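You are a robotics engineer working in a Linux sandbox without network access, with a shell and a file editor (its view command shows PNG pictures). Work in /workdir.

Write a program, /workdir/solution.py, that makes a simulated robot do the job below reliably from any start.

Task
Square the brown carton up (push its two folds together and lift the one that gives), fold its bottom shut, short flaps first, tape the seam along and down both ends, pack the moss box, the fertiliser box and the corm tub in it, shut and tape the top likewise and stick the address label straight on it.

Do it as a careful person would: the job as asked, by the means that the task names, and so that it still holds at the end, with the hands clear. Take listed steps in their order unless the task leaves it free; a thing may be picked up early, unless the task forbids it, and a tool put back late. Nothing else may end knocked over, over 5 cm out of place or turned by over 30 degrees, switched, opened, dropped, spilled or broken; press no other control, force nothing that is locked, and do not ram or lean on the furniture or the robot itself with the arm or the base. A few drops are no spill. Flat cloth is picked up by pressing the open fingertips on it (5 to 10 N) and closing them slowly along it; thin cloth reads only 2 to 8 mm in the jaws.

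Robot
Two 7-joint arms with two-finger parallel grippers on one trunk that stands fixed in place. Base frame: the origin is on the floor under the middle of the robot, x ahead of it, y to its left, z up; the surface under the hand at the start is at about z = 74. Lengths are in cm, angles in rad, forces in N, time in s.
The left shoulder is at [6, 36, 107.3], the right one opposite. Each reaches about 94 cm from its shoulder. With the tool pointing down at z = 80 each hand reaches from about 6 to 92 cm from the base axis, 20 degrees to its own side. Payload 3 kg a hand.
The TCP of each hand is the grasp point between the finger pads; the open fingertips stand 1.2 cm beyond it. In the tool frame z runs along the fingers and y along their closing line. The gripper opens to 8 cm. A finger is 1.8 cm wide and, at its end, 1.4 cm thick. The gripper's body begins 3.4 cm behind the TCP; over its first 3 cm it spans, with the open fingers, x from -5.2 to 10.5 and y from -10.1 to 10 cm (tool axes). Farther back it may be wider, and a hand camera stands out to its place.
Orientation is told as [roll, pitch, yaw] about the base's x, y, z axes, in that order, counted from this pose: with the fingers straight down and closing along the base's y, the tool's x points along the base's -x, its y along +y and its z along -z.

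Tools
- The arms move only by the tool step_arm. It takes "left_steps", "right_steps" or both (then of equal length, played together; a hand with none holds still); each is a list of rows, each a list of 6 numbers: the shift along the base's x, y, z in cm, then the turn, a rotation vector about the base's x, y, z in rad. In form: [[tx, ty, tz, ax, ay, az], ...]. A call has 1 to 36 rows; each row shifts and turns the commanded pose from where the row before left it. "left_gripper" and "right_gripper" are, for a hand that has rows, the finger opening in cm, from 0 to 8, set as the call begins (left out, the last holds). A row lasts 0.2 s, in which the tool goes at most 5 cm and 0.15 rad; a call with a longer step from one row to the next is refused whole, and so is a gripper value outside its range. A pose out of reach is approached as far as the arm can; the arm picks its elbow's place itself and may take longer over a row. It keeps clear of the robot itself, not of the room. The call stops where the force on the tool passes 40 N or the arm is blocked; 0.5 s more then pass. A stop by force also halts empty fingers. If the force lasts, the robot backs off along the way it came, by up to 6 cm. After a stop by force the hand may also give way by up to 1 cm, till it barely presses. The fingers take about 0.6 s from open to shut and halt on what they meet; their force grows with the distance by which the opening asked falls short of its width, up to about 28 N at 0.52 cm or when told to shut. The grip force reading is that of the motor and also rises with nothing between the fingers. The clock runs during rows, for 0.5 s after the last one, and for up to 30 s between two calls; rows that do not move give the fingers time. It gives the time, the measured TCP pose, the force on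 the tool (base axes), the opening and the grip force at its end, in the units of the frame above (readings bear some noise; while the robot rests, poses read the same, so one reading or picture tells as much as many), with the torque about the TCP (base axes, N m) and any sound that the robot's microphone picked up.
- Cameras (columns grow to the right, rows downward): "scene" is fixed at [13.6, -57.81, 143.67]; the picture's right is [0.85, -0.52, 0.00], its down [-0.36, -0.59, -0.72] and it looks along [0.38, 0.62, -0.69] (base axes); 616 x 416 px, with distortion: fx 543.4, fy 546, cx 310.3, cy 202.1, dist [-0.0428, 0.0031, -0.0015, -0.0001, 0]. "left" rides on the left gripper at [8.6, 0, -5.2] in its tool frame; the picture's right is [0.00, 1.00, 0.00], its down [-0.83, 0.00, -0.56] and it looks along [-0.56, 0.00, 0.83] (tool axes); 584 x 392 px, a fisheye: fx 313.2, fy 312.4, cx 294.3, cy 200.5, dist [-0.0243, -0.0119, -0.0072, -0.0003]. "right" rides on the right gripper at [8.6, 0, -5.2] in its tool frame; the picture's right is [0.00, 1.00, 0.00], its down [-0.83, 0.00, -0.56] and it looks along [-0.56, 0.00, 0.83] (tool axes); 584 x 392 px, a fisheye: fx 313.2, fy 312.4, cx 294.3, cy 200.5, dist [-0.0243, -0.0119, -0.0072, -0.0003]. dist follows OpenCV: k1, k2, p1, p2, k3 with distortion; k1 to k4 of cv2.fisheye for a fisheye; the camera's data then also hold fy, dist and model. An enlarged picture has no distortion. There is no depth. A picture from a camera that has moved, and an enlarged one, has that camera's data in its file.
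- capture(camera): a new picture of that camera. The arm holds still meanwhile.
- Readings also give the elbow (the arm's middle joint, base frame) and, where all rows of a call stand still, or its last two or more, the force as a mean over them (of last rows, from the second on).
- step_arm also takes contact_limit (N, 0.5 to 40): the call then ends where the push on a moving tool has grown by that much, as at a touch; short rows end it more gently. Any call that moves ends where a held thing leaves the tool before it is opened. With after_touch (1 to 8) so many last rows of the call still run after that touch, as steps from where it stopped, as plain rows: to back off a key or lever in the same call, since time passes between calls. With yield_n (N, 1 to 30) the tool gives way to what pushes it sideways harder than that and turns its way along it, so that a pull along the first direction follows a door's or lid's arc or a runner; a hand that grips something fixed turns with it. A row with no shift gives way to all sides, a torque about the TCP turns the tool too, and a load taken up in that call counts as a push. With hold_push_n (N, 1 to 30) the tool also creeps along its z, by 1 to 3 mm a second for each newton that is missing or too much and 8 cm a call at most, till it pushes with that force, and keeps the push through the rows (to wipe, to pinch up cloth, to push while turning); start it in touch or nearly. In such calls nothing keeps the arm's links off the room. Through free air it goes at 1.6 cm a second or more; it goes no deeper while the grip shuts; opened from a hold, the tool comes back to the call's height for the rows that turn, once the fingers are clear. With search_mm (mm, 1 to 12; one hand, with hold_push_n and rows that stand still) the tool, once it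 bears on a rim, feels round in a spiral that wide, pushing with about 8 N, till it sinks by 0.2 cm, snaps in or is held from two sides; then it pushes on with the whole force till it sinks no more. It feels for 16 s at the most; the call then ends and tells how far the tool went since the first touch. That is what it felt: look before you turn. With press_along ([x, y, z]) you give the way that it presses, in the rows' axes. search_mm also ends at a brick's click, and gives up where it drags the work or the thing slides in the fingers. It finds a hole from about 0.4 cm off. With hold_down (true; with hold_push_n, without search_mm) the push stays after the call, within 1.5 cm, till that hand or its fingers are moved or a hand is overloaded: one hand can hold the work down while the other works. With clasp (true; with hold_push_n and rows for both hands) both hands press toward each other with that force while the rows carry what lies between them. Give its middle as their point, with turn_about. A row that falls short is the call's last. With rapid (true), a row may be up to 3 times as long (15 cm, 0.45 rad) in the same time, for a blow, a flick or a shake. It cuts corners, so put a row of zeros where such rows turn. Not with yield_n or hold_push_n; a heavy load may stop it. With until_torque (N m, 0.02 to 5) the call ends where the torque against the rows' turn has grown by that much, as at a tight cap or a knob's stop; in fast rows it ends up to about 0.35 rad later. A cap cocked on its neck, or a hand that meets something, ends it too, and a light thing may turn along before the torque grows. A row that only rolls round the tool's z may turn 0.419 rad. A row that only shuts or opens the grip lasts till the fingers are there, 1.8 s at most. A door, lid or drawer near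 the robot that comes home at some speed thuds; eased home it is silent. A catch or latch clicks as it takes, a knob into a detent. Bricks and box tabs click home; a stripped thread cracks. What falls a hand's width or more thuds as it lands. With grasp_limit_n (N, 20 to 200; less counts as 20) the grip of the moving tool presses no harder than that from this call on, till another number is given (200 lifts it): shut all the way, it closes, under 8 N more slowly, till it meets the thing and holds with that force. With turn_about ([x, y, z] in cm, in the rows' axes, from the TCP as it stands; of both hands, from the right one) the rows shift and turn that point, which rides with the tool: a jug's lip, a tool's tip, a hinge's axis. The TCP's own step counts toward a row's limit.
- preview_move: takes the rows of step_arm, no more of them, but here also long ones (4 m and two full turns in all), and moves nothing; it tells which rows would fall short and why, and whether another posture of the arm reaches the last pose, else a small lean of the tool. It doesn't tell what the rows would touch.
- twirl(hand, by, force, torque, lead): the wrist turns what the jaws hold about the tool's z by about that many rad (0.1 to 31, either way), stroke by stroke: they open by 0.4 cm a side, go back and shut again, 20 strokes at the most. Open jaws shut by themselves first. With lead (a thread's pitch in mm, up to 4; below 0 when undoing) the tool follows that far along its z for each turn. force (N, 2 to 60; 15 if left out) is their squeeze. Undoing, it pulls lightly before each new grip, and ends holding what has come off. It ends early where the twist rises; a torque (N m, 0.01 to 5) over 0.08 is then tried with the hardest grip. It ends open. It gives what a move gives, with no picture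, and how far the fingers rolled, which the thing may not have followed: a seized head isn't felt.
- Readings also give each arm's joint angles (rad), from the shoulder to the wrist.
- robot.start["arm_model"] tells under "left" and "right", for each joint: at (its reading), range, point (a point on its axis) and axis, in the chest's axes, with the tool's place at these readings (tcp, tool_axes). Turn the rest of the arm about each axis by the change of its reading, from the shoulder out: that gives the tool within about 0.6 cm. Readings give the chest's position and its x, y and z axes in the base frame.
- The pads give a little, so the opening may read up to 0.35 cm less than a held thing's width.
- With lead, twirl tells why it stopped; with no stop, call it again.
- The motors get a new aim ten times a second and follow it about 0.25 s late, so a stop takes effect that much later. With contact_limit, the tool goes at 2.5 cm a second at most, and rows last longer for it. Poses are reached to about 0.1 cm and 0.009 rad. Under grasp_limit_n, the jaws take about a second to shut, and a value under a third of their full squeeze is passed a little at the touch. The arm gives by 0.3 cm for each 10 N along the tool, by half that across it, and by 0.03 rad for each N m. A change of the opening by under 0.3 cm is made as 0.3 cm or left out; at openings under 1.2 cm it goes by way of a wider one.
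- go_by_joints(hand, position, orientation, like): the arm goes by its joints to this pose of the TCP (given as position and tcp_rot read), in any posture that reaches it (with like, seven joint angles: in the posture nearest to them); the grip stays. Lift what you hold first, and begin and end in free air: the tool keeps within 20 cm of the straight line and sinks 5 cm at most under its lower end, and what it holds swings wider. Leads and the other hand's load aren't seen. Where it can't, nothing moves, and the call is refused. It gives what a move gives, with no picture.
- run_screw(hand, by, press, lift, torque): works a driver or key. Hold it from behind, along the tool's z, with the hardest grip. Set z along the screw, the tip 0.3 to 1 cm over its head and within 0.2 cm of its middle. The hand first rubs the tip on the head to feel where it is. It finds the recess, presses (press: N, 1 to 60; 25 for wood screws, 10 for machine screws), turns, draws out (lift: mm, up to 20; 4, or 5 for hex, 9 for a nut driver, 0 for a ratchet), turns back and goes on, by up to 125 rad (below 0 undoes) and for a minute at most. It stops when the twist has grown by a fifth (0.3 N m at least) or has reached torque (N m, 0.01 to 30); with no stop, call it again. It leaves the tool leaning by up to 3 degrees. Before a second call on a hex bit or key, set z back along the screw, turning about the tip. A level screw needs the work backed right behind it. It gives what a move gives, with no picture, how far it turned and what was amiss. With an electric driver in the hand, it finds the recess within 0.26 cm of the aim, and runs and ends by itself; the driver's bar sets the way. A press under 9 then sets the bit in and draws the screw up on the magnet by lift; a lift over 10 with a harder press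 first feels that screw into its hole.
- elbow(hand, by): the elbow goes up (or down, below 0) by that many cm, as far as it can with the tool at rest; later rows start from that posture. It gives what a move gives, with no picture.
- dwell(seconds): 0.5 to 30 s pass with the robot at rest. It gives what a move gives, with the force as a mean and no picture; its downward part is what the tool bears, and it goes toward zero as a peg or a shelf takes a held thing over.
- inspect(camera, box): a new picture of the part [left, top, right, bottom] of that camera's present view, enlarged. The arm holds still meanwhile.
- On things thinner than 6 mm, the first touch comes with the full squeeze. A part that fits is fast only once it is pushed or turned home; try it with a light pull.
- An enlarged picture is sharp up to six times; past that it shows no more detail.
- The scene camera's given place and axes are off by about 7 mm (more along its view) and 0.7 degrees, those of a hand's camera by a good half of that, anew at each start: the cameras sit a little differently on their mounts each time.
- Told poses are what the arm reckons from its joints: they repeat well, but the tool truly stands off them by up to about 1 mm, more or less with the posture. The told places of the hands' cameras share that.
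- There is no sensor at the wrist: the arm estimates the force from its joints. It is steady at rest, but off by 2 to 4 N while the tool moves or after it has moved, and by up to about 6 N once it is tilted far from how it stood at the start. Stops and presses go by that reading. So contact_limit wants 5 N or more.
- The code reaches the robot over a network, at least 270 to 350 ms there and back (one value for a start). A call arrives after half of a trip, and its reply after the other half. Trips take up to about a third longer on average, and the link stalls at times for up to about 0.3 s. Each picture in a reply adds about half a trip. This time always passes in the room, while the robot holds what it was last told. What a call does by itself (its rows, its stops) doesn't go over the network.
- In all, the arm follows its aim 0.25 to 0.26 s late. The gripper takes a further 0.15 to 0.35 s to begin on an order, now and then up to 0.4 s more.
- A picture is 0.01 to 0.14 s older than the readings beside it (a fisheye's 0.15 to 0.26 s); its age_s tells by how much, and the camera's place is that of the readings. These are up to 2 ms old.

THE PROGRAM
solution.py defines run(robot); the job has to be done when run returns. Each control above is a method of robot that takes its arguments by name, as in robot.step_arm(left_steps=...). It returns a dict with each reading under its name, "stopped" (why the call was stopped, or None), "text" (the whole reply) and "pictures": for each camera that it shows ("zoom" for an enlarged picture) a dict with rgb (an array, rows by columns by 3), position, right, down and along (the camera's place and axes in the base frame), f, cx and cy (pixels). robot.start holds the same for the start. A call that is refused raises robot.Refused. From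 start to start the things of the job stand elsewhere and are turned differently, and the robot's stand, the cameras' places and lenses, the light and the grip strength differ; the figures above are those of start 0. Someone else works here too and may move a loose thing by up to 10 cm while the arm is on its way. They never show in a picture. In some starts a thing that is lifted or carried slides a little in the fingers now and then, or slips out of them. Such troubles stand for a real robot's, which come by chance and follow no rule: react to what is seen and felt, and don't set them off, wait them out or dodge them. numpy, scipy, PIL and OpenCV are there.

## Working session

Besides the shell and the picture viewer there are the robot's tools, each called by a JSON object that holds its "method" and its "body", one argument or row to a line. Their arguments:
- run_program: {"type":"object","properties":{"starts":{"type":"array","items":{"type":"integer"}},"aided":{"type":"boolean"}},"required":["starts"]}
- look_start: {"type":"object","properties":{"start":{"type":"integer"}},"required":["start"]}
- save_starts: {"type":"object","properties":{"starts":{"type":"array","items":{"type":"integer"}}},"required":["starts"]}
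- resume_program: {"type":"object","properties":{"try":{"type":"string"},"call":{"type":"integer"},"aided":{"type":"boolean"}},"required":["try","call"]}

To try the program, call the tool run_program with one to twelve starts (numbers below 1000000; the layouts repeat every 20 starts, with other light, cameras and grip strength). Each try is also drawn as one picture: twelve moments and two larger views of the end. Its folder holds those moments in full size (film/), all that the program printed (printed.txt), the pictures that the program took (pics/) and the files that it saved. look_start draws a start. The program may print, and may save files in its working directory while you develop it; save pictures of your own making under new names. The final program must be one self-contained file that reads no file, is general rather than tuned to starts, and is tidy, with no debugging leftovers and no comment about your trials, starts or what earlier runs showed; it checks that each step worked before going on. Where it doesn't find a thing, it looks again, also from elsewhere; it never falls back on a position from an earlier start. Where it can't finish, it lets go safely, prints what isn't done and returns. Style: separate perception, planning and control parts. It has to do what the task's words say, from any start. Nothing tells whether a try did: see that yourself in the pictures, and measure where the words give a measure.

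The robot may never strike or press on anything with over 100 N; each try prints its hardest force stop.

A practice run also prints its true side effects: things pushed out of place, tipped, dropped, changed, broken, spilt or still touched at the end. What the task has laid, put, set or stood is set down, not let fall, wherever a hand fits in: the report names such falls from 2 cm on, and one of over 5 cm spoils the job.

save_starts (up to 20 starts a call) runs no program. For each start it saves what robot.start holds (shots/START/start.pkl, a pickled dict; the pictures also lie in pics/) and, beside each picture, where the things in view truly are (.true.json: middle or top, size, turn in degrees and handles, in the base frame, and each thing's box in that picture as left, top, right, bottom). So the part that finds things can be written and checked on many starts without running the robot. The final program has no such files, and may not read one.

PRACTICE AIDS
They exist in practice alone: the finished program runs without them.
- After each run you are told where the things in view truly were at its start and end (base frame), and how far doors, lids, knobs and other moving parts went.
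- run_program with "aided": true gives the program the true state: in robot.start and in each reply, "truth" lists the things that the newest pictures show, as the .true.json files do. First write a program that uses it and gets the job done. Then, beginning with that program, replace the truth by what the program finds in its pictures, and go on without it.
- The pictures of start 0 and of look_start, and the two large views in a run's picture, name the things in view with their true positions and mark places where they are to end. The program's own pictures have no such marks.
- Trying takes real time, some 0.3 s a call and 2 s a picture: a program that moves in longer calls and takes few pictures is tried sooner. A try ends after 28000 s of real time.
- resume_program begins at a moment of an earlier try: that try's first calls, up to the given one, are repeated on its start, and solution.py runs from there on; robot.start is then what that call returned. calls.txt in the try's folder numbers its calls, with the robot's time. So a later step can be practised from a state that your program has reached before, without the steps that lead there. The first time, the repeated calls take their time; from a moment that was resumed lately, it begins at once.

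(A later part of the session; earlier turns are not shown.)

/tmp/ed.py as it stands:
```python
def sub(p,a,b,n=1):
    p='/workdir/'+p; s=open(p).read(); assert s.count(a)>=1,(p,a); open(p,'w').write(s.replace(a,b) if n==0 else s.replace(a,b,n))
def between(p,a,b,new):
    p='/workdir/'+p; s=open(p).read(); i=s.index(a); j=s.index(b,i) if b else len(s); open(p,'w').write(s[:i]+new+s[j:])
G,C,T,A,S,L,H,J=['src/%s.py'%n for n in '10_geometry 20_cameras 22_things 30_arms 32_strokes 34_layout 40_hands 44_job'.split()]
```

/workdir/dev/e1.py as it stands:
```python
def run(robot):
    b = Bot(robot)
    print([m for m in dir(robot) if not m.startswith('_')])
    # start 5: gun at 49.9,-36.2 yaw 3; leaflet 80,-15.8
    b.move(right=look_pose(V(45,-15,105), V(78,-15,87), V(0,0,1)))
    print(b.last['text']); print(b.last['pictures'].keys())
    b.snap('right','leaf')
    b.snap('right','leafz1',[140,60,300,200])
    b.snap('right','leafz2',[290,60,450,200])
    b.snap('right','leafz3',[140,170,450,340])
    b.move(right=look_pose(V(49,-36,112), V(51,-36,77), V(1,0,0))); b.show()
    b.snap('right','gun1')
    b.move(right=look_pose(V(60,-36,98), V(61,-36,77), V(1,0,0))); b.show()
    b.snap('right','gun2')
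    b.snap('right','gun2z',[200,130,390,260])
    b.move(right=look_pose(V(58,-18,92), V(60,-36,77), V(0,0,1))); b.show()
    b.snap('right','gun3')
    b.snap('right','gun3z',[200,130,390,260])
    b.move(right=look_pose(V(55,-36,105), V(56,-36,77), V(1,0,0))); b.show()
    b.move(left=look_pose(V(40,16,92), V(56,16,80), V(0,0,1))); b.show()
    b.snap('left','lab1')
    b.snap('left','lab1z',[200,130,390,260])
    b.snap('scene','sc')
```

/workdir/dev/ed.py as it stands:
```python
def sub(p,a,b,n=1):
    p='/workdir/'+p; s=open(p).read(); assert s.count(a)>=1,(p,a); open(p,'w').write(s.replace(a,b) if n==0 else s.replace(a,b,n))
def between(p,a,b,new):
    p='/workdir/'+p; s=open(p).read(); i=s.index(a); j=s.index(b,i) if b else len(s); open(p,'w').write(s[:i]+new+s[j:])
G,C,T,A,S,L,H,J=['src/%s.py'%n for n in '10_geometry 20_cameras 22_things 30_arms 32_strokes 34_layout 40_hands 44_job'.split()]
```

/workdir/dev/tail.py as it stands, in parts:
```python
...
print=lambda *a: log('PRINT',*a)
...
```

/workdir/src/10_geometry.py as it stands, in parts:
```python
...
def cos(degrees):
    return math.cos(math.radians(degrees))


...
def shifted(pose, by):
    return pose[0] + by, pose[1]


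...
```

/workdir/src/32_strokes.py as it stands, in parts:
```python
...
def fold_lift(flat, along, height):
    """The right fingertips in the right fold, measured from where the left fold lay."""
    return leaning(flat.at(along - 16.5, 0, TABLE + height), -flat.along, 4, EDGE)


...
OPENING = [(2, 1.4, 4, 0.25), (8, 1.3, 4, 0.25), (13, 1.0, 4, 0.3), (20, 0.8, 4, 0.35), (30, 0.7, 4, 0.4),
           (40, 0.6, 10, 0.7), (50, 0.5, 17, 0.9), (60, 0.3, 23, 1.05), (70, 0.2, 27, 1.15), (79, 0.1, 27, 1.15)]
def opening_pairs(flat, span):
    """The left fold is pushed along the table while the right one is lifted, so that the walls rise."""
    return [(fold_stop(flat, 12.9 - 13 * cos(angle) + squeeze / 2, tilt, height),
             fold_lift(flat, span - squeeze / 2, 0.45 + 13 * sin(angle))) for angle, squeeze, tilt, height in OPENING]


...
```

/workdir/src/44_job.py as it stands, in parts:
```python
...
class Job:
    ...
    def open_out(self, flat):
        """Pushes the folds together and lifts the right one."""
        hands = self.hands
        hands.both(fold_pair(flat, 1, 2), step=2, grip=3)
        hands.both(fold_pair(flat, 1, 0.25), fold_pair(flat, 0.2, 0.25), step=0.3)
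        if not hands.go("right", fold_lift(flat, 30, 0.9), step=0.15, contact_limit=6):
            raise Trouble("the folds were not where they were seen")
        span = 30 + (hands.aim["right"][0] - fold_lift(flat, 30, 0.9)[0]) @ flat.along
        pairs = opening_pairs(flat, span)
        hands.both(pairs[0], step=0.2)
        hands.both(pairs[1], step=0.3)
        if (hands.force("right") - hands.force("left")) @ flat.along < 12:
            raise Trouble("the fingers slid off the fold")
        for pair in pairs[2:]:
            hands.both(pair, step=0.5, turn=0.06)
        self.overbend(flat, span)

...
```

```bash
cd /workdir && cat src/40_hands.py && sed -n 1,130p src/32_strokes.py
```

```text
# ======================================================================================
# Control: the hands
# ======================================================================================

class Hands:
    """Moves the two arms and keeps their latest readings."""

    def __init__(self, robot):
        self.robot = robot
        self.reading = robot.start
        self.planner = Planner(robot.start)
        self.aim = {hand: self.pose(hand) for hand in HANDS}
        self.sounds = []

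    def pose(self, hand):
        turn = Rotation.from_euler("xyz", self.reading[hand + "_tcp_rot"]).as_matrix()
        return vec(*self.reading[hand + "_position"]), turn @ TOOL_DOWN

    def joints(self, hand):
        return vec(*self.reading[hand + "_joint angles"])

    def force(self, hand):
        return vec(*self.reading[hand + "_ft_force"])

    def opening(self, hand):
        return self.reading[hand + "_opening"]

    def balls(self, hand):
        return self.planner.balls(hand, self.joints(hand))

    def _note(self, reply):
        self.reading = reply
        for hand in HANDS:
            self.planner.opening[hand] = self.opening(hand)
        for line in reply["text"].splitlines():
            if line.startswith("heard:"):
                self.sounds += [word.strip() for word in line[len("heard:"):].split(",")]

    def wait(self, seconds):
        self._note(self.robot.dwell(seconds=seconds))

    def _rows(self, paths, step, turn):
        rows = {hand: [] for hand in paths}
        paths = {hand: [self.aim[hand]] + path for hand, path in paths.items()}
        for i in range(max(map(len, paths.values())) - 1):
            legs = {}
            for hand, path in paths.items():
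                a, b = path[min(i, len(path) - 1)], path[min(i + 1, len(path) - 1)]
                legs[hand] = np.r_[b[0] - a[0], turn_between(a[1], b[1])]
            size = max(max(np.linalg.norm(leg[:3]) / step, np.linalg.norm(leg[3:]) / turn) for leg in legs.values())
            count = max(1, math.ceil(size - 1e-6))
            for hand, leg in legs.items():
                rows[hand] += [(leg / count).tolist()] * count
        return rows

    def move(self, paths, step=4.0, turn=0.13, grip=None, **options):
        """Plays {hand: poses} together; step (cm) and turn (rad) are the most for one row.

        With a contact_limit it tells whether the hand touched something.
        """
        rows = self._rows(paths, step, turn)
        if grip is not None:
            options.update({hand + "_gripper": grip for hand in paths})
        for first in range(0, len(next(iter(rows.values()))), 36):
            steps = {hand + "_steps": rows[hand][first:first + 36] for hand in rows}
            self._note(self.robot.step_arm(**steps, **options))
            if self.reading["stopped"]:
                self.aim.update({hand: self.pose(hand) for hand in paths})
                if "contact_limit" in options:
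                    return True
                raise Trouble("a move was stopped: " + self.reading["stopped"])
        for hand, path in paths.items():
            self.aim[hand], (position, axes) = path[-1], self.pose(hand)
            give = 1.2 + np.linalg.norm(self.force(hand)) / 15
            twist = np.linalg.norm(turn_between(axes, path[-1][1]))
            if np.linalg.norm(position - path[-1][0]) > give or twist > 0.1:
                self.aim[hand] = self.pose(hand)
                raise Trouble("the %s hand fell short of its aim" % hand)
        return False

    def go(self, hand, *poses, **options):
        return self.move({hand: list(poses)}, **options)

    def both(self, *pairs, **options):
        """Plays (left pose, right pose) pairs."""
        return self.move({hand: [pair[k] for pair in pairs] for k, hand in enumerate(HANDS)}, **options)

    def grip(self, hand, opening, **options):
        self.go(hand, *[self.aim[hand]] * 6, grip=opening, **options)

    def travel(self, hand, poses, posture):
        """Goes round all obstacles to the first pose, in a posture that suits the poses after it too."""
        start = self.joints(hand)
        for q in self.planner.way(hand, start, poses, [vec(*posture), start], self.balls(other(hand))):
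            self._swing(hand, q)
        if np.linalg.norm(self.aim[hand][0] - poses[0][0]) > 0.8:
            self.go(hand, poses[0])

    def park(self, hand, y):
        """Takes the hand up and to its own side of y; the right shoulder also turns out of the left wrist's way."""
        if hand == "left":
            pose, posture = (vec(38, y + 33, 112), TOOL_DOWN), POSTURE["overhead"]
        else:
            pose, posture = self.planner.arms[hand].pose(POSTURE["parked right"]), POSTURE["parked right"]
        if np.linalg.norm(self.aim[hand][0] - pose[0]) > 3:
            self.travel(hand, [pose], posture)

    def withdraw(self, hand):
        """Gently takes the hand off whatever it touches and lifts it, as far as that goes."""
        for back, up in ((2.5, 1), (3, 6), (0, 10)):
            self.aim[hand] = self.pose(hand)
            if self.aim[hand][0][2] < 104:
                with suppress(Trouble):
                    self.go(hand, shifted(backed(self.aim[hand], back), up * Z), step=0.5, contact_limit=20)

    def _swing(self, hand, q):
        arm = self.planner.arms[hand]
        position, axes = arm.pose(q)
        angles = Rotation.from_matrix(axes @ TOOL_DOWN.T).as_euler("xyz")
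        try:
            self._note(self.robot.go_by_joints(hand=hand, position=position.tolist(),
                                               orientation=angles.tolist(), like=q.tolist()))
        except self.robot.Refused:
            start = self.joints(hand)
            count = int(np.abs(q - start).max() / 0.12) + 2
            self.go(hand, *[arm.pose(between) for between in np.linspace(start, q, count)[1:]])
            return
        self.aim[hand] = self.pose(hand)
        if self.reading["stopped"]:
            raise Trouble("a move was stopped: " + self.reading["stopped"])

    def shoot(self, hand):
        """A picture from the hand's camera, with what is needed to place it."""
        picture = self.robot.capture(camera=hand)["pictures"][hand]
        return Shot(hand, picture, self.pose(hand), self.opening(hand), self.balls(other(hand)))


class Eyes:
    """Takes the hand cameras to viewpoints and turns their pictures into views."""

    def __init__(self, hands):
        self.hands = hands
        self.mounts, self.tables = {}, {}

    def _shots(self, hand, viewpoints):
        shots = []
        for pose in viewpoints:
            try:
                self.hands.travel(hand, [pose], POSTURE["overhead"])
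            except NoWay:
                continue
            shots.append(self.hands.shoot(hand))
        return shots

    def _view(self, shot):
        return View(shot, self.mounts[shot.hand], self.tables[shot.hand])

    def survey(self, offset):
        """Views of the whole bench, which also tell how the cameras sit and how they show the table."""
        viewpoints = {hand: [shifted(pose, offset) for pose in survey_viewpoints(hand)] for hand in HANDS}
        self.hands.travel("right", viewpoints["right"][-1:], POSTURE["overhead"])
        shots = {"left": self._shots("left", viewpoints["left"]),
                 "right": self._shots("right", viewpoints["right"][::-1])}
        if min(map(len, shots.values())) < 3:
            raise Trouble("the bench could not be looked over")
        self.mounts = find_mounts(shots["left"] + shots["right"])
        self.tables = {hand: table_tints(shots[hand]) for hand in HANDS}
        return [self._view(shot) for hand in HANDS for shot in shots[hand]]

    def look(self, hand, *viewpoints):
        """Views from those of the viewpoints that can be reached; without any, from where the hand is."""
        shots = self._shots(hand, viewpoints) if viewpoints else [self.hands.shoot(hand)]
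        return [self._view(shot) for shot in shots]
# ======================================================================================
# Planning: the strokes of the job
# ======================================================================================

# Joint angles that suit each kind of stroke; the planner starts its search from them.
POSTURE = {
    "overhead": (0.0, 0.0, 0.0, 2.2, 0.0, 1.0, 0.0),
    "parked right": (1.5, 0.0, -1.9, 2.05, 0.0, 1.1, -0.4),
    "slide left": (0.45, 0.6, 0.15, 2.2, 0.0, 0.35, -0.3),
    "slide right": (0.2, 0.5, 0.1, 2.3, 0.0, 0.3, 1.0),
    "flat left": (0.45, 0.6, 0.15, 2.2, 0.0, 0.35, -1.0),
    "flat right": (1.0, 0.6, -0.8, 2.45, 1.3, 0.55, 0.9),
    "end left": (0.3, 0.4, 0.3, 2.2, 1.6, 0.7, 0.7),
    "end right": (0.3, 0.5, -0.6, 2.3, 1.3, 1.4, 0.4),
    "near side": (1.0, 0.1, 0.3, 2.4, -1.4, 1.0, -0.8),
    "far side": (0.2, 0.3, 0.0, 1.8, 0.0, 1.5, -3.0),
    "stand up": (0.7, 0.4, 0.5, 2.35, -1.8, 1.1, -0.5),
    "hold shut": (1.7, 1.3, -1.1, 1.5, 0.6, 1.1, 1.7),
    "tape": (-0.1, 0.7, 0.5, 1.2, 0.4, 2.4, 0.2),
    "clasp left": (0.3, 0.5, 0.3, 2.3, 2.2, 1.2, -0.9),
    "clasp right": (0.1, 0.5, -0.5, 2.4, 1.4, 1.8, -0.8),
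    "spread left": (1.0, 0.1, 0.3, 2.4, -1.0, 1.0, 0.0),
    "pack, camera left": (0.5, 0.4, 0.3, 1.8, -0.1, 1.3, -0.8),
    "pack, camera right": (1.8, 1.1, -1.5, 1.6, 1.1, 1.5, 1.8),
    "take label": (0.3, 0.4, 0.1, 2.3, -2.3, 0.5, -2.1),
    "lay label": (0.8, 0.5, 0.0, 2.0, 1.6, 0.6, -0.6),
    "press label": (0.3, 0.5, -0.6, 2.3, 1.3, 1.4, -2.7),
}
TIP, EDGE, CARD = 1.2, 0.85, 0.35


def leaning(point, inward, tilt, edge=0.0, camera_up=True):
    """Fingers tilted from the vertical towards inward, with their upper (+) or lower (-) tip edge at the point."""
    fingers, up = sin(tilt) * inward - cos(tilt) * Z, cos(tilt) * inward + sin(tilt) * Z
    return point - TIP * fingers - edge * up, axes_zx(fingers, up if camera_up else -up)


def inwards(thing):
    """The ways towards the middle for the left hand and the right hand."""
    return thing.along, -thing.along


def blend(first, second, part):
    start = first.values()[:3]
    x, y, yaw = start + part * (second.values()[:3] - start)
    return replace(first, x=x, y=y, yaw=yaw)


def drag_pair(flat, height):
    """Both hands' fingertips so far above the flat carton."""
    camera_side = heading(flat.yaw + 225)
    return [leaning(flat.at(along, 0, TABLE + top + height), camera_side, 0) for along, top in ((-11, 0.9), (11, 1.1))]


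def fold_stop(flat, along, tilt=4.0, height=0.25):
    """The left fingertips against the left fold, which has moved on by along."""
    return leaning(flat.at(along - 16.5, 0, TABLE + height), flat.along, tilt, EDGE, camera_up=False)


def fold_lift(flat, along, height):
    """The right fingertips in the right fold, measured from where the left fold lay."""
    return leaning(flat.at(along - 16.5, 0, TABLE + height), -flat.along, 4, EDGE)


def fold_pair(flat, gap, height):
    """Both hands so far outside the folds."""
    return fold_stop(flat, -gap, height=height), fold_lift(flat, 33 + gap, max(height, 0.9))


# The walls' angle, how far the folds are squeezed, and the left fingertips' tilt and height.
OPENING = [(2, 1.4, 4, 0.25), (8, 1.3, 4, 0.25), (13, 1.0, 4, 0.3), (20, 0.8, 4, 0.35), (30, 0.7, 4, 0.4),
           (40, 0.6, 10, 0.7), (50, 0.5, 17, 0.9), (60, 0.3, 23, 1.05), (70, 0.2, 27, 1.15), (79, 0.1, 27, 1.15)]


def opening_pairs(flat, span):
    """The left fold is pushed along the table while the right one is lifted, so that the walls rise."""
    return [(fold_stop(flat, 12.9 - 13 * cos(angle) + squeeze / 2, tilt, height),
             fold_lift(flat, span - squeeze / 2, 0.45 + 13 * sin(angle))) for angle, squeeze, tilt, height in OPENING]


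def reopening_pairs(flat, span, start):
    """The same from an angle on, but with the left fold at rest where it ends up."""
    first = sum(angle < start for angle, *_ in OPENING[1:])
    return [[shifted(pose, 13 * (cos(angle) - cos(79)) * flat.along) for pose in pair]
            for pair, (angle, *_) in zip(opening_pairs(flat, span), OPENING)][first:]


def wall_arc(flat, span, angle, press=0.0):
    """The right fingertips on the upper right fold as the walls swing to this angle."""
    return fold_lift(flat, span - 13 * cos(79) + 13 * cos(angle), 0.45 + 13 * sin(angle) - press)


def squared(flat):
    return Carton(*flat.at(4.1, 0, 0)[:2], flat.yaw)


def sprung(flat, skew=55.0):
    return Carton(*flat.at(4.1 + 6.5 * sin(skew), 0, 0)[:2], flat.yaw, skew=skew)


def unopened(carton):
    """The flat carton from which the lying one would have been opened."""
    return FlatCarton(*carton.at(-4.1 - 6.5 * sin(carton.skew), 0, 0)[:2], carton.yaw)


def stand_pose(lying, standing, part, lift=0.0):
    """The left hand on the near flap of the left wall, part of the way from lying to standing."""
    now, angle = blend(lying, standing, part), 90 * part
    foot = Carton.MIDDLE[standing.stance] - TABLE + 0.1
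    middle = now.at(0, 0, TABLE + Carton.SHORT * cos(angle) + foot * sin(angle) + lift)
    turn = rotation(-now.along, angle)
    tool = rotation(-now.along, angle - 60) @ axes_zy(-Z, now.along)
    return middle + turn @ (-10.17 * now.along - 9.7 * now.side + 2 * Z), tool


def clasp_pair(standing, lying, part, half_width, lift=0.0):
    """Both hands' fingertips on the short walls, part of the way from standing to lying."""
    now, angle = blend(standing, lying, part), 90 * part
    middle = now.at(0, 0, TABLE + 11.05 * cos(angle) + Carton.SHORT * sin(angle) + lift)
    point = middle + rotation(-now.along, angle) @ (2.5 * Z - 4 * now.side)
    roll, pair = rotation(-now.along, angle - 60), []
    for inward in inwards(now):
        position, axes = leaning(-half_width * inward, inward, 83)
        pair.append((point + roll @ position, roll @ axes))
    return pair


def carry_pair(carton, half_width, lift=0.0):
    """Both hands' fingertips on the short walls of the standing carton; they only hold when nearly square to them."""
    return [leaning(carton.middle + (3.0 + lift) * Z - half_width * inward, inward, 80, EDGE)
```

```bash
cd /workdir && sed -n 440,779p src/44_job.py; cat /tmp/e1.py; cat build
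```

```text
    def fold_long_flaps(self):
        """Folds both long flaps over the short ones and creases them, so that they stay half shut."""
        if min(self.world.carton.flaps[0][2:]) > 36:
            return
        hands, carton = self.hands, self.carton_in_place()
        self.states = [carton, carton.with_flaps(90, 90, CREASED[2], carton.flaps[0][3]), carton.with_flaps(*CREASED)]
        near, far = [min(angle, 0) for angle in carton.flaps[0][2:]]
        start = near_flap_pose(carton, near - 16)
        near_way = [near_flap_pose(carton, angle) for angle in (near / 2, 0, 20, 45, 70, 94)]
        far_way = [far_flap_pose(carton, angle) for angle in (far, far * 2 / 3, far / 3, 0, 20, 45, 70, 97)]
        self.travel("left", "near side", shifted(backed(start, 4), 3 * Z), *near_way[1::2])
        self.travel("right", "far side", short_flap_holder(carton, 12), short_flap_holder(carton, 0), far_way[0])
        self.hold_short_flaps()
        hands.go("left", start, step=1.5, grip=5)
        hands.go("left", *near_way, step=0.5)
        hands.go("left", shifted(near_way[-1], -0.65 * Z), step=0.2)
        if carton.stance == "on flaps":
            hands.grip("right", 3)
        hands.go("right", short_flap_holder(carton, 3, 3.3), short_flap_holder(carton, 9, 4), step=1)
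        outside = shifted(far_way[0], 2 * carton.side)
        hands.go("right", shifted(outside, 7 * Z), step=2, grip=5)
        hands.go("right", outside, step=1)
        hands.go("right", *far_way, step=0.5)
        hands.wait(6)
        hands.both(*[(near_flap_pose(carton, angle), far_flap_pose(carton, angle)) for angle in (70, 45, 20)], step=0.7)
        hands.both((shifted(near_flap_pose(carton, -10), 7 * Z), shifted(far_flap_pose(carton, 0), 12 * Z)), step=1.5)
        if min(self.look_at_carton(carton.with_flaps(*CREASED), carton).flaps[0][2:]) < 36:
            raise Trouble("the long flaps have sprung back")

    # ---------------------------------------------------------------------------- taping

    def hold_shut(self, carton):
        """The left hand presses both long flaps down at once."""
        hands = self.hands
        self.travel("left", "hold shut", seam_holder(carton, 9), seam_holder(carton, 0))
        hands.go("left", seam_holder(carton, 5), step=1.5, grip=8)
        hands.go("left", seam_holder(carton, 0.6), step=0.3)
        hands.go("left", seam_holder(carton, -0.9), step=0.2)
        self.note(carton=carton.with_flaps(*SHUT))

    def drag_gun(self, gun, goal):
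        """Presses on the lying gun's hub and slides it to the goal."""
        hands, turn = self.hands, np.clip(wrap(goal.yaw - gun.yaw), -60, 60)
        goal = replace(goal, yaw=gun.yaw + turn)
        self.travel("right", "overhead", gun_drag(gun, 8, 0), gun_drag(gun, 0, 0), gun_drag(goal, 0, turn))
        hands.go("right", gun_drag(gun, 1, 0), step=2, grip=4)
        hands.go("right", gun_drag(gun, -0.5, 0), step=0.1, contact_limit=7)
        depth = hands.aim["right"][0][2] - gun_drag(gun, 0, 0)[0][2] - 0.35
        hands.go("right", *[gun_drag(blend(gun, goal, k / 6), depth, turn * k / 6) for k in range(7)],
                 step=0.7, turn=0.05)
        hands.go("right", gun_drag(goal, 8, turn), step=2)
        self.note(gun=goal)

    def hover_over_gun(self):
        """Brings the right hand over the gun, which is first slid back if it has fallen where it cannot be gripped."""
        home = self.gun_home or self.world.gun
        for turn, distance in ((30, 30), (-10, 38), (30, 30), (60, 44), (30, 30)):
            views = self.eyes.look("right",
                                   viewpoint(self.world.gun.at(-3, 0, 77), self.world.gun.yaw + turn, 65, distance))
            gun = views and find_gun(views, self.world.gun)
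            if not gun:
                continue
            self.note(gun=gun)
            try:
                self.travel("right", "overhead", gun_grip(gun, 9), gun_grip(gun))
                if hand_gap(gun_grip(gun), replace(self.world, gun=None).boxes()) < 0:
                    raise NoWay("there is no room to grip the tape gun")
            except NoWay:
                self.drag_gun(gun, home)
                continue
            seen = fit_outline(self.eyes.look("right"), "green", [gun], 20, whole=0.2)
            if seen and seen.near(gun, 0.8, 4):
                return gun
        raise Trouble("the tape gun was not found")

    def take_gun(self):
        hands, gun = self.hands, self.hover_over_gun()
        hands.go("right", gun_grip(gun, 3), step=2, grip=4.5)
        if hands.go("right", gun_grip(gun), step=0.4, contact_limit=9):
            raise Trouble("the fingers landed on the tape gun")
        hands.grip("right", 0)
        if abs(hands.opening("right") - GUN_WIDTH) > 0.25:
            raise Trouble("the tape gun is not in the jaws")
        self.gun_home = self.gun_home or gun
        self.note(gun=None)
        self.planner.load["right"] = GUN_BALLS
        hands.go("right", gun_grip(gun, 3), step=0.5)
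        hands.go("right", gun_grip(gun, 9), step=2)

    def put_gun_back(self):
        hands, gun = self.hands, self.gun_home
        self.travel("right", "overhead", gun_grip(gun, 9), gun_grip(gun))
        if not hands.go("right", gun_grip(gun, 1), step=0.5, contact_limit=12):
            hands.go("right", gun_grip(gun, -0.05), step=0.2, contact_limit=12)
        hands.grip("right", 4.5)
        self.planner.load["right"] = NO_LOAD
        self.note(gun=gun)
        hands.go("right", gun_grip(gun, 9), step=2)

    def roll(self, carton, stations, **options):
        """Moves the gun through the stations. The tape's pull may prise the jaws open a little, but no more."""
        self.hands.go("right", *tape_poses(carton, stations, self.gun_longer), **options)
        if not -0.3 < self.hands.opening("right") - GUN_WIDTH < 0.45:
            raise Trouble("the tape gun has slipped in the jaws")

    def draw_tape(self, carton, stations, **options):
        self.roll(carton, stations, **options)
        if "snap" in self.hands.sounds:
            raise Trouble("the tape has parted too early")

    def anchor_tape(self, carton):
        """Rolls the gun up the left wall, reaching farther each time, till the tape is heard to come off the roll.

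        The roller is set on briskly, since weak jaws give way before a slow push makes the tape stick.
        """
        for deeper, lean, run_up in ((0, 10, 2.5), (0.4, 10, 3.2), (0.7, 7, 4.0), (1.0, 5, 4.5)):
            low, high = [(along + deeper, height, lean) for along, height, _ in TAPE_UP]
            self.roll(carton, [(low[0] - run_up, *low[1:])], step=1)
            self.hands.sounds.clear()
            self.roll(carton, [low], step=5)
            self.roll(carton, [high], step=0.3)
            if "rip" in self.hands.sounds:
                return
            self.roll(carton, [(TAPE_START[-1][0], *high[1:])], step=1)
        self.roll(carton, TAPE_START[::-1], step=2)
        raise Trouble("the tape does not stick to the carton")

    def round_corner(self, carton):
        """Rolls the gun onto the top. If the roller catches on the corner, the jaws give and the gun is raised."""
        self.draw_tape(carton, TAPE_CORNER, step=0.3)
        for _ in range(3):
            if self.hands.opening("right") > GUN_WIDTH + 0.1:
                self.gun_longer += 0.25
                self.roll(carton, TAPE_CORNER[-1:], step=0.15)

    def start_tape(self, carton):
        """Sticks the tape to the left wall and draws it onto the top, where the roller's push is set by feel."""
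        self.gun_longer = 0.0
        self.travel("right", "tape", *tape_poses(carton, TAPE_START + TAPE_ALONG[:1]))
        self.roll(carton, TAPE_START[1:2], step=2)
        unloaded = self.hands.force("right")[2]
        self.anchor_tape(carton)
        self.round_corner(carton)
        for _ in range(4):
            excess = self.hands.force("right")[2] - unloaded - 11
            if abs(excess) < 3.5:
                break
            self.gun_longer += excess / 25
            self.roll(carton, TAPE_CORNER[-1:], step=0.15)
        self.draw_tape(carton, TAPE_ALONG[:1], step=0.3)

    def finish_tape(self, carton):
        """Rolls the gun down the right wall, pressing harder each time, till tape is heard to come off the roll."""
        for stations, deeper in [(TAPE_DOWN, 0)] + [(TAPE_DOWN_LEVEL, deeper) for deeper in (0.15, 0.55, 0.95)]:
            self.roll(carton, stations[:1], step=0.6)
            self.hands.sounds.clear()
            self.roll(carton, [(along - deeper, *rest) for along, *rest in stations[1:]], step=0.3)
            if "rip" in self.hands.sounds:
                return

    def end_tape(self, carton):
        """The left hand moves behind the gun, which rolls on along the seam and down the right wall and cuts."""
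        hands = self.hands
        hands.go("left", seam_holder(carton, 2), step=0.6)
        hands.go("left", *holder_change(carton), step=2)
        self.draw_tape(carton, TAPE_ALONG[1:], step=0.6)
        hands.go("left", end_holder(carton, 2), step=1.5)
        hands.go("left", end_holder(carton, -0.8), step=0.3)
        self.draw_tape(carton, TAPE_OVER, step=0.3, turn=0.04)
        self.finish_tape(carton)
        hands.sounds.clear()
        for station in TAPE_CUT:
            self.roll(carton, [station], step=0.5, turn=0.04)
            if "snap" in hands.sounds:
                break
        self.roll(carton, TAPE_AWAY, step=0.6)
        hands.go("left", end_holder(carton, 2), end_holder(carton, 10, -6), step=1.5)
        if "snap" not in hands.sounds:
            print("The tape was not heard to be cut.")

    def tape(self):
        carton = self.world.carton
        if carton.flaps[0] == SHUT and not untaped_parts(carton, self.views):
            return
        carton = self.carton_in_place()
        self.states = [carton]
        self.take_gun()
        self.travel("right", "overhead", gun_waiting(self.gun_home))
        self.hold_shut(carton)
        self.start_tape(carton)
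        self.states = [carton.with_flaps(*CREASED), carton.with_flaps(*SHUT)]
        self.end_tape(carton)
        self.park("left")
        self.put_gun_back()
        carton = self.look_at_carton(*self.states[::-1])
        bare = untaped_parts(carton, self.views) if min(carton.flaps[0]) > 80 else ["the seam"]
        if bare:
            raise Trouble("there is no tape on " + " and ".join(bare))

    # ---------------------------------------------------------------------------- the label

    def take_label(self):
        """The lower finger lifts the label's end before the jaws shut, so that it cannot jam between them."""
        hands, label = self.hands, self.world.feeder.label()
        views = self.eyes.look("left", viewpoint(label.at(0, 0, label.z), label.yaw, 48, 22))
        label = find_label(views, label)
        if label is None:
            raise Trouble("the label was not found")
        grip = label_grip(label)
        self.travel("left", "take label", shifted(grip, 3 * Z - 6 * label.along), grip)
        hands.go("left", shifted(grip, -1.3 * Z - 3 * label.along), step=1, grip=3)
        hands.go("left", shifted(grip, -1.3 * Z), grip, step=0.4)
        hands.grip("left", 0, grasp_limit_n=200)
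        for _ in range(2):
            if hands.opening("left") > 0.3:
                hands.grip("left", 2.5)
                hands.grip("left", 0)
        hands.go("left", shifted(grip, 1.5 * (Z - label.along)), step=0.3)
        hands.go("left", *[shifted(grip, up * Z - back * label.along) for back, up in ((4, 5), (8, 12))], step=0.8)
        self.planner.load["left"] = LABEL_BALLS

    def stick_label(self):
        if self.planner.load["left"] is not LABEL_BALLS:
            self.carton_in_place()
            self.take_label()
        hands, spot = self.hands, label_spot(self.world.carton)
        self.travel("left", "lay label", label_lay(spot, 10), label_lay(spot))
        self.travel("right", "press label", label_press(spot, 9, 9), label_press(spot, 2.9, 0))
        hands.go("left", label_lay(spot, 3), step=1.5)
        hands.go("left", label_lay(spot, 0.1), step=0.25)
        hands.go("right", label_press(spot, 2.9, 2), step=1, grip=2.5)
        hands.go("right", label_press(spot, 2.9, -0.5), step=0.25)
        hands.grip("left", 1.5)
        self.planner.load["left"] = NO_LOAD
        hands.go("left", backed(label_lay(spot, 0.1), 3), step=0.3)
        hands.go("left", backed(label_lay(spot, 0.1), 18), step=2)
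        hands.go("right", label_press(spot, 2.9, 2), step=0.7)
        for along in (0.0, -2.9):
            hands.go("right", label_press(spot, along, 1.5, 12), step=1.5)
            hands.go("right", label_press(spot, along, -0.45, 12), step=0.25)
            hands.go("right", label_press(spot, along, 1.5, 12), step=0.7)
        hands.go("right", label_press(spot, 6, 14, 12), step=2)
        carton = self.look_at_carton(self.world.carton)
        label = find_label(self.views, label_spot(carton))
        if label is None:
            raise Trouble("the label is not seen on the carton")
        if abs(wrap(label.yaw - carton.yaw, 180)) > 8:
            print("The label is not straight.")

    # ---------------------------------------------------------------------------- after trouble

    def free_right_hand(self):
        if self.world and self.world.gun is None:
            if self.hands.opening("right") > GUN_WIDTH - 0.6:
                self.put_gun_back()
            else:
                x, y, _ = self.hands.aim["right"][0]
                self.planner.load["right"] = NO_LOAD
                self.note(gun=replace(self.gun_home, x=x, y=y))

    def free_left_hand(self):
        if self.held:
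            article, grip = self.held
            if self.hands.opening("left") > grip.width - 0.6:
                self.set_down(article, grip)
            else:
                x, y, _ = self.hands.aim["left"][0]
                self.lost, self.held, self.planner.load["left"] = replace(article, x=x, y=y), None, NO_LOAD
                self.hands.grip("left", 8)

    def get_clear(self):
        """Takes the hands off the work and puts down what they hold, as far as that goes."""
        for hand, free in (("right", self.free_right_hand), ("left", self.free_left_hand)):
            self.hands.aim[hand] = self.hands.pose(hand)
            with suppress(Trouble):
                if self.planner.load[hand] is NO_LOAD and self.hands.opening(hand) < 2.4:
                    self.hands.grip(hand, 3)
            self.hands.withdraw(hand)
            with suppress(Trouble):
                free()

    def take_stock(self):
        """Finds the carton in one of the states that the step may have left it in, and whatever was dropped."""
        self.free_right_hand()
        self.free_left_hand()
        if self.states and isinstance(self.states[0], Carton):
            self.look_at_carton(*self.states)
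        if self.lost:
            packing = isinstance(self.world.carton, Carton)
            if not (packing and self.is_packed(self.lost.name)):
                self.look_for_article(self.lost)
            self.lost = None

    def attempt(self, name, step, tries=6):
        """Runs the step till it has worked; tells whether it has."""
        self.states = [self.world.carton] if self.world else []
        for count in range(tries):
            try:
                if count:
                    self.take_stock()
                step()
                return True
            except Trouble as trouble:
                print("Trouble while trying to %s: %s." % (name, trouble))
                self.get_clear()
        return False

    def leave(self):
        """Ends with open hands that are clear of everything."""
        for hand in HANDS if self.world else ():
            with suppress(Trouble):
                self.park(hand)
                if self.planner.load[hand] is NO_LOAD:
                    self.hands.grip(hand, 8)

    def steps(self):
        return [("look the bench over", self.survey),
                ("make room", self.lay_out),
                ("square the carton", self.square),
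                ("stand it bottom up", self.stand_on_flaps),
                ("fold the bottom's short flaps", self.fold_short_flaps),
                ("fold the bottom's long flaps", self.fold_long_flaps),
                ("tape the bottom", self.tape),
                ("lay the carton down", self.lay_down),
                ("stand it upright", self.stand_upright),
                ("spread the top's long flaps", self.spread_flaps),
                *[("pack the " + name, partial(self.pack, name)) for name in GOODS],
                ("fold the top's short flaps", self.fold_short_flaps),
                ("fold the top's long flaps", self.fold_long_flaps),
                ("tape the top", self.tape),
                ("stick the label on", self.stick_label)]


def run(robot):
    job = Job(robot)
    steps = job.steps()
    while steps and job.attempt(*steps[0]):
        steps.pop(0)
    job.leave()
    print("Not done: %s." % "; ".join(name for name, _ in steps) if steps else "The job is done.")
def exp(job):
    flat=FlatCarton(42.0,-14.6,-86.5)
    flat=unopened(Carton(41.8,-20.2,-86.5,skew=52))
    job.states=[squared(flat),sprung(flat),flat]
    job.take_stock()
    job.square()
    job.stand_on_flaps()
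#!/usr/bin/env python3
"""./build final | ./build [last step] [run dir, step to resume from]"""
import glob,sys,base64,pickle,os
s='\n\n'.join(open(f).read().strip()+'\n' for f in sorted(glob.glob('/workdir/src/*.py')))
a=sys.argv[1:]
if a[:1]!=['final']:
    res=None
    if len(a)>1:
        raw=open('/workdir/runs/%s/state%s.pkl'%(a[1],a[2]),'rb').read(); res=base64.b64encode(raw).decode(); print('call',pickle.loads(raw)['n'])
    s+='\nPEEK=%r\nPEEK_THINGS=%r\nJOB_LINE=%d'%(os.environ.get('PEEK','').split(),[x for x in os.environ.get('THINGS','').split(',') if x],s[:s.index('# Control: the job')].count('\n')-1)
    s+='\nSTRICT=%r'%bool(os.environ.get('STRICT'))
    s+='\nLAST=%s\nRESUME=%r\n'%(a[0] if a else 99,res)+open('/workdir/dev/tail.py').read()
if os.environ.get('EXP'): s+='\n'+open(os.environ['EXP']).read()
open('/workdir/solution.py','w').write(s)
compile(s,'solution.py','exec')
import subprocess
os.makedirs('/tmp/smoke',exist_ok=True)
subprocess.run(['python3','-c',"""
import runpy,pickle
class Done(BaseException): pass
class R:
    class Refused(Exception): pass
    start=pickle.load(open('/workdir/shots/0/start.pkl','rb'))
    def __getattr__(s,n):
        def f(**k): raise Done
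        return f
try: runpy.run_path('/workdir/solution.py')['run'](R()); print('SMOKE: no call', open('log.txt').read()[-600:])
except Done: print('smoke ok')
"""],cwd='/tmp/smoke')
```

```bash
cd /workdir && ls runs | tail -30 | tr '\n' ' '; cat dev/tail.py | head -90; ls runs/113_start202 | head -20
```

```text
103_start187 104_start190 104_start191 104_start192 104_start193 104_start194 104_start195 104_start196 104_start197 104_start198 104_start199 105_start193 106_start193 107_start193 108_start200 108_start201 108_start202 108_start203 108_start204 108_start205 108_start206 108_start207 108_start208 108_start209 109_start208 110_start208 111_start202 112_start202 113_start202 114_start202 

# ---------------- DEV TAIL ----------------
import os, pickle, sys, traceback, base64, time as _time
_L=open('log.txt','w')
def log(*a):
    _L.write(' '.join(map(str,a))+'\n'); _L.flush()
print=lambda *a: log('PRINT',*a)
def _f(v,n=1): return '('+' '.join('%.*f'%(n,x) for x in v)+')'
class _D: n=0; truth={}; shots=[]; fits=[]; last={}; stage=''
class _Proxy:
    def __init__(s,r): s._r=r; s.start=r.start; s.Refused=r.Refused
    def __getattr__(s,name):
        fn=getattr(s._r,name)
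        def call(**k):
            try: rep=fn(**k)
            except s._r.Refused as e:
                log('  REFUSED',name,str(e)[:120]); raise
            _D.n+=1
            fr=sys._getframe(1); chain=[]
            while fr:
                if type(fr.f_locals.get('self')).__name__=='Job' or fr.f_code.co_name=='roll': chain.append('%s:%d'%(fr.f_code.co_name,fr.f_lineno-JOB_LINE))
                fr=fr.f_back
            heard=[l[6:].strip() for l in rep.get('text','').splitlines() if l.startswith('heard:')]
            hs=[h for h in HANDS if h+'_steps' in k or k.get('hand')==h or k.get('camera')==h]
            txt="" if name in("capture","preview_move") else ' '.join('%s%s F%s o%.2f'%(h[0].upper(),_f(rep[h+'_position']),_f(rep[h+'_ft_force'],0),rep[h+'_opening']) for h in (hs or HANDS))
            if name=='go_by_joints': txt+=' q'+_f(rep[hs[0]+'_joint angles'])
            n0=_D.n
            if name in('step_arm','dwell') and chain and any(c.split(':')[0] in PEEK for c in chain[:1+(chain[0][:4]=='roll')]):
                T={}
                for cam in('left','right','scene'):
                    r2=s._r.capture(camera=cam); _D.n+=1; T.update({x['name']:x for x in r2.get('truth') or []})
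                    cv2.imwrite('p%d%s.png'%(n0,cam[0]),r2['pictures'][cam]['rgb'][:,:,::-1])
                try: t=true_of(T,Carton(0,0,0)); txt+=' |%s y%.0f %s'%(_f(t[0][:2]),t[1],t[2])
                except Exception: pass
                for nm in PEEK_THINGS:
                    if nm in T: txt+=' |%s%s y%.0f t%s'%(nm[:4],_f(T[nm]['centre']),T[nm]['yaw'],T[nm]['tilt'])
            if 'M' in PEEK and name!='capture': txt+=' M'+_f(rep[(hs or HANDS)[-1]+'_moment'],2)
            log('  #%d %s %s %s'%(n0,name[:4],'' if not chain else chain[0] if chain[0][:4]!='roll' or len(chain)<2 else chain[1],txt),*(['STOP',rep['stopped'][:70]] if rep.get('stopped') else []),*heard)
            if name=='capture':
                _D.truth=rep.get('truth') or []
                for x in _D.truth:
                    if x['name'] in GOODS or x['name'] in('green tape gun','label feeder','brown carton'):
                        c=vec(*x['centre']); o=_D.last.get(x['name'])
                        if o is not None and np.linalg.norm(c-o)>0.5 and x['name']!='brown carton': log('  MOVED',x['name'],_f(o),'->',_f(c))
                        _D.last[x['name']]=c
            return rep
        return call
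_shoot=Hands.shoot
def shoot(s,hand):
    sh=_shoot(s,hand); sh.n=_D.n; sh.truth=_D.truth
    _D.shots.append(dict(n=sh.n,hand=hand,picture=sh.picture,tool=sh.tool,opening=sh.opening,partner=sh.partner,truth=sh.truth,stage=_D.stage)); return sh
Hands.shoot=shoot
def true_of(T,thing):
    g=lambda n:T.get('brown carton '+n); C=lambda x:vec(*x['centre'])
    if isinstance(thing,(Carton,FlatCarton)):
        e=None
        for n,s in (('front top flap',1),('front bottom flap',-1),('back top flap',-1),('back bottom flap',1)):
            if g(n): e=s*unit(g(n)['axis']); break
        if e is None: return None
        yaw=math.degrees(math.atan2(e[1],e[0])); t=None
        for n in ('left wall','right wall','back wall'):
            if g(n): t=-unit(g(n)['axis'])
        if isinstance(thing,FlatCarton): m=C(T['brown carton'])+6.5*e
        elif g('left wall') and g('right wall'): m=(C(g('left wall'))+C(g('right wall')))/2
        elif 'brown carton' in T and g('back wall'): m=(C(T['brown carton'])+C(g('back wall')))/2
        else: return None
        fl=' '.join(b[0].upper()+','.join('%d'%round(g(a+' '+b+' flap')['now']) if g(a+' '+b+' flap') else '?' for a in('left','right','front','back')) for b in('top','bottom'))
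        return m,yaw,'z%.1f w%s %s'%(m[2],g('left wall') and round(g('left wall')['now']),fl),180
    name={Gun:'green tape gun',Feeder:'label feeder',Label:'address label'}.get(type(thing)) or thing.name
    if name not in T: return None
    x=T[name]; yaw=x['yaw']+(90 if x['size'][0]<x['size'][1] or isinstance(thing,Feeder) else 0)
    return C(x),yaw,'z%.1f tilt%s'%(x['centre'][2],x['tilt']),360 if isinstance(thing,Gun) else 90 if isinstance(thing,Feeder) else 180
_fit=fit_outline
def fit_outline(views,colour,guesses,*a,**k):
    r=_fit(views,colour,guesses,*a,**k)
    T={x['name']:x for v in views for x in v.shot.truth}; th=r or guesses[0]
    try: t=true_of(T,th)
    except Exception as e: t=None
    txt=''
    if t: d=vec(th.x,th.y,0)-t[0]; txt='ERR %.2f %.2f %.1f | %s'%(d@th.along,d@th.side,wrap(th.yaw-t[1],t[3]),t[2])
    log('  FIT',type(th).__name__,getattr(th,'name','')[:4],'None' if r is None else _f(th.values()),'v%d'%len(views),txt)
    _D.fits.append(dict(ns=[v.shot.n for v in views],colour=colour,guesses=[(type(g).__name__,dict(g.__dict__)) for g in guesses],a=a,k=k,stage=_D.stage))
    return r
_share=coloured_share
def coloured_share(views,colour,points):
    r=_share(views,colour,points); log('  SHARE',colour,'%.2f'%r); return r
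_unt=untaped_parts
def untaped_parts(c,views):
    prof=[]
calls.txt
data.pkl
film
film.png
log.txt
pics
printed.txt
s11.png
s13.png
s15.png
s17.png
s19.png
s21.png
s24.png
s3.png
s36.png
s39.png
s44.png
s45.png
s5.png
```

```bash
cd /workdir && for d in 113_start202 112_start202 111_start202; do echo == $d; grep -E "open_out|pin_fold|overbend" runs/$d/log.txt | cut -c1-150 | head -24; done
```

```text
== 113_start202
  #63 step open_out:234 L(40.5 4.1 77.2) F(-2 2 1) o3.12 R(43.5 -32.6 77.1) F(0 1 0) o3.00
  #64 step open_out:235 L(40.5 3.3 75.4) F(0 3 0) o3.12 R(43.4 -31.9 76.0) F(0 -0 -1) o3.00
  #65 step open_out:236 R(43.5 -31.3 76.0) F(0 -1 -0) o3.00 STOP stopped in row 7 (right hand): the force on the tool changed by as muc
  #66 step open_out:240 L(40.5 3.4 75.3) F(-3 19 6) o3.12 R(43.3 -31.3 76.2) F(3 -18 -0) o3.00
  #67 step open_out:241 L(40.6 3.3 75.3) F(-2 19 6) o3.12 R(43.3 -31.3 77.5) F(3 -16 0) o3.00
  #68 step open_out:245 L(40.6 3.2 75.3) F(-2 15 3) o3.12 R(43.3 -31.3 78.6) F(2 -12 0) o3.00
  #69 step open_out:245 L(40.5 2.7 75.3) F(-2 14 0) o3.12 R(43.4 -31.3 80.2) F(1 -10 1) o3.00
  #70 step open_out:245 L(40.6 1.8 75.3) F(-2 12 -1) o3.10 R(43.3 -31.3 82.2) F(2 -10 2) o3.00
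  #71 step open_out:245 L(40.8 0.5 75.6) F(-3 10 -3) o3.12 R(43.3 -31.2 84.1) F(0 -8 3) o3.00
  #72 step open_out:245 L(40.9 -1.1 75.7) F(-2 7 -2) o3.12 R(43.4 -31.2 85.7) F(0 -6 4) o3.00
  #73 step open_out:245 L(41.0 -2.8 75.8) F(-2 6 -3) o3.12 R(43.4 -31.2 86.9) F(-0 -3 2) o3.00
  #74 step open_out:245 L(41.1 -4.9 75.7) F(-1 4 -3) o3.12 R(43.3 -31.2 87.8) F(-1 -2 2) o2.98
  #75 step open_out:245 L(41.3 -6.7 75.8) F(-2 8 -1) o3.12 R(43.3 -31.3 88.4) F(-0 -5 2) o3.00
  #76 step pin_fold:227 R(43.4 -31.3 88.3) F(-1 -4 2) o3.00 STOP stopped in row 5 (right hand): the force on the tool changed by as muc
  #77 step pin_fold:227 R(43.4 -31.3 88.3) F(-1 -2 2) o3.00 STOP stopped in row 5 (right hand): the force on the tool changed by as muc
  #78 step pin_fold:227 R(43.4 -31.4 88.3) F(0 -2 3) o3.00 STOP stopped in row 4 (right hand): the force on the tool changed by as muc
  #79 step open_out:248 L(40.2 7.2 100.7) F(-1 0 -2) o3.12
  #80 step open_out:250 R(42.5 -20.7 85.9) F(-1 -1 -0) o3.00
  #81 step open_out:252 R(42.3 -19.1 84.3) F(-1 -1 1) o3.00
  #82 step open_out:253 R(43.1 -28.7 88.7) F(-0 2 -1) o3.00
  #83 step open_out:254 R(43.4 -31.7 102.6) F(-1 1 -1) o3.00
== 112_start202
== 111_start202grep: runs/112_start202/log.txt: No such file or directory
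grep: runs/111_start202/log.txt: No such file or directory
```

```bash
cd /workdir && cat > /tmp/p.py <<'EOF'
exec(open('/workdir/dev/ed.py').read())
sub(S,'''    """The same from an angle on, but with the left fold at rest where it ends up."""
    first = sum(angle < start for angle, *_ in OPENING[1:])
    return [[shifted(pose, 13 * (cos(angle) - cos(79)) * flat.along) for pose in pair]
            for pair, (angle, *_) in zip(opening_pairs(flat, span), OPENING)][first:]
''','''    """The same from an angle on, with the left fold at rest and the right fingertips at first below their fold."""
    pairs = []
    for (left, right), (angle, *_) in zip(opening_pairs(flat, span), OPENING):
        onward, below = 13 * (cos(angle) - cos(79)) * flat.along, min(1.5, (79 - angle) / 12, angle / 15) * Z
        pairs.append((shifted(left, onward), shifted(right, onward - below)))
    return pairs[sum(angle < start - 3 for angle, *_ in OPENING[1:]):]
''')
sub(J,'''        span = 30 + (hands.aim["right"][0] - fold_lift(flat, 30, 0.9)[0]) @ flat.along
''','''        span = 30 + (hands.aim["right"][0] - fold_lift(flat, 30, 0.9)[0]) @ flat.along
        print("SPAN", span)
''')
EOF
python3 /tmp/p.py && ./build 2
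```

```text
smoke ok
```

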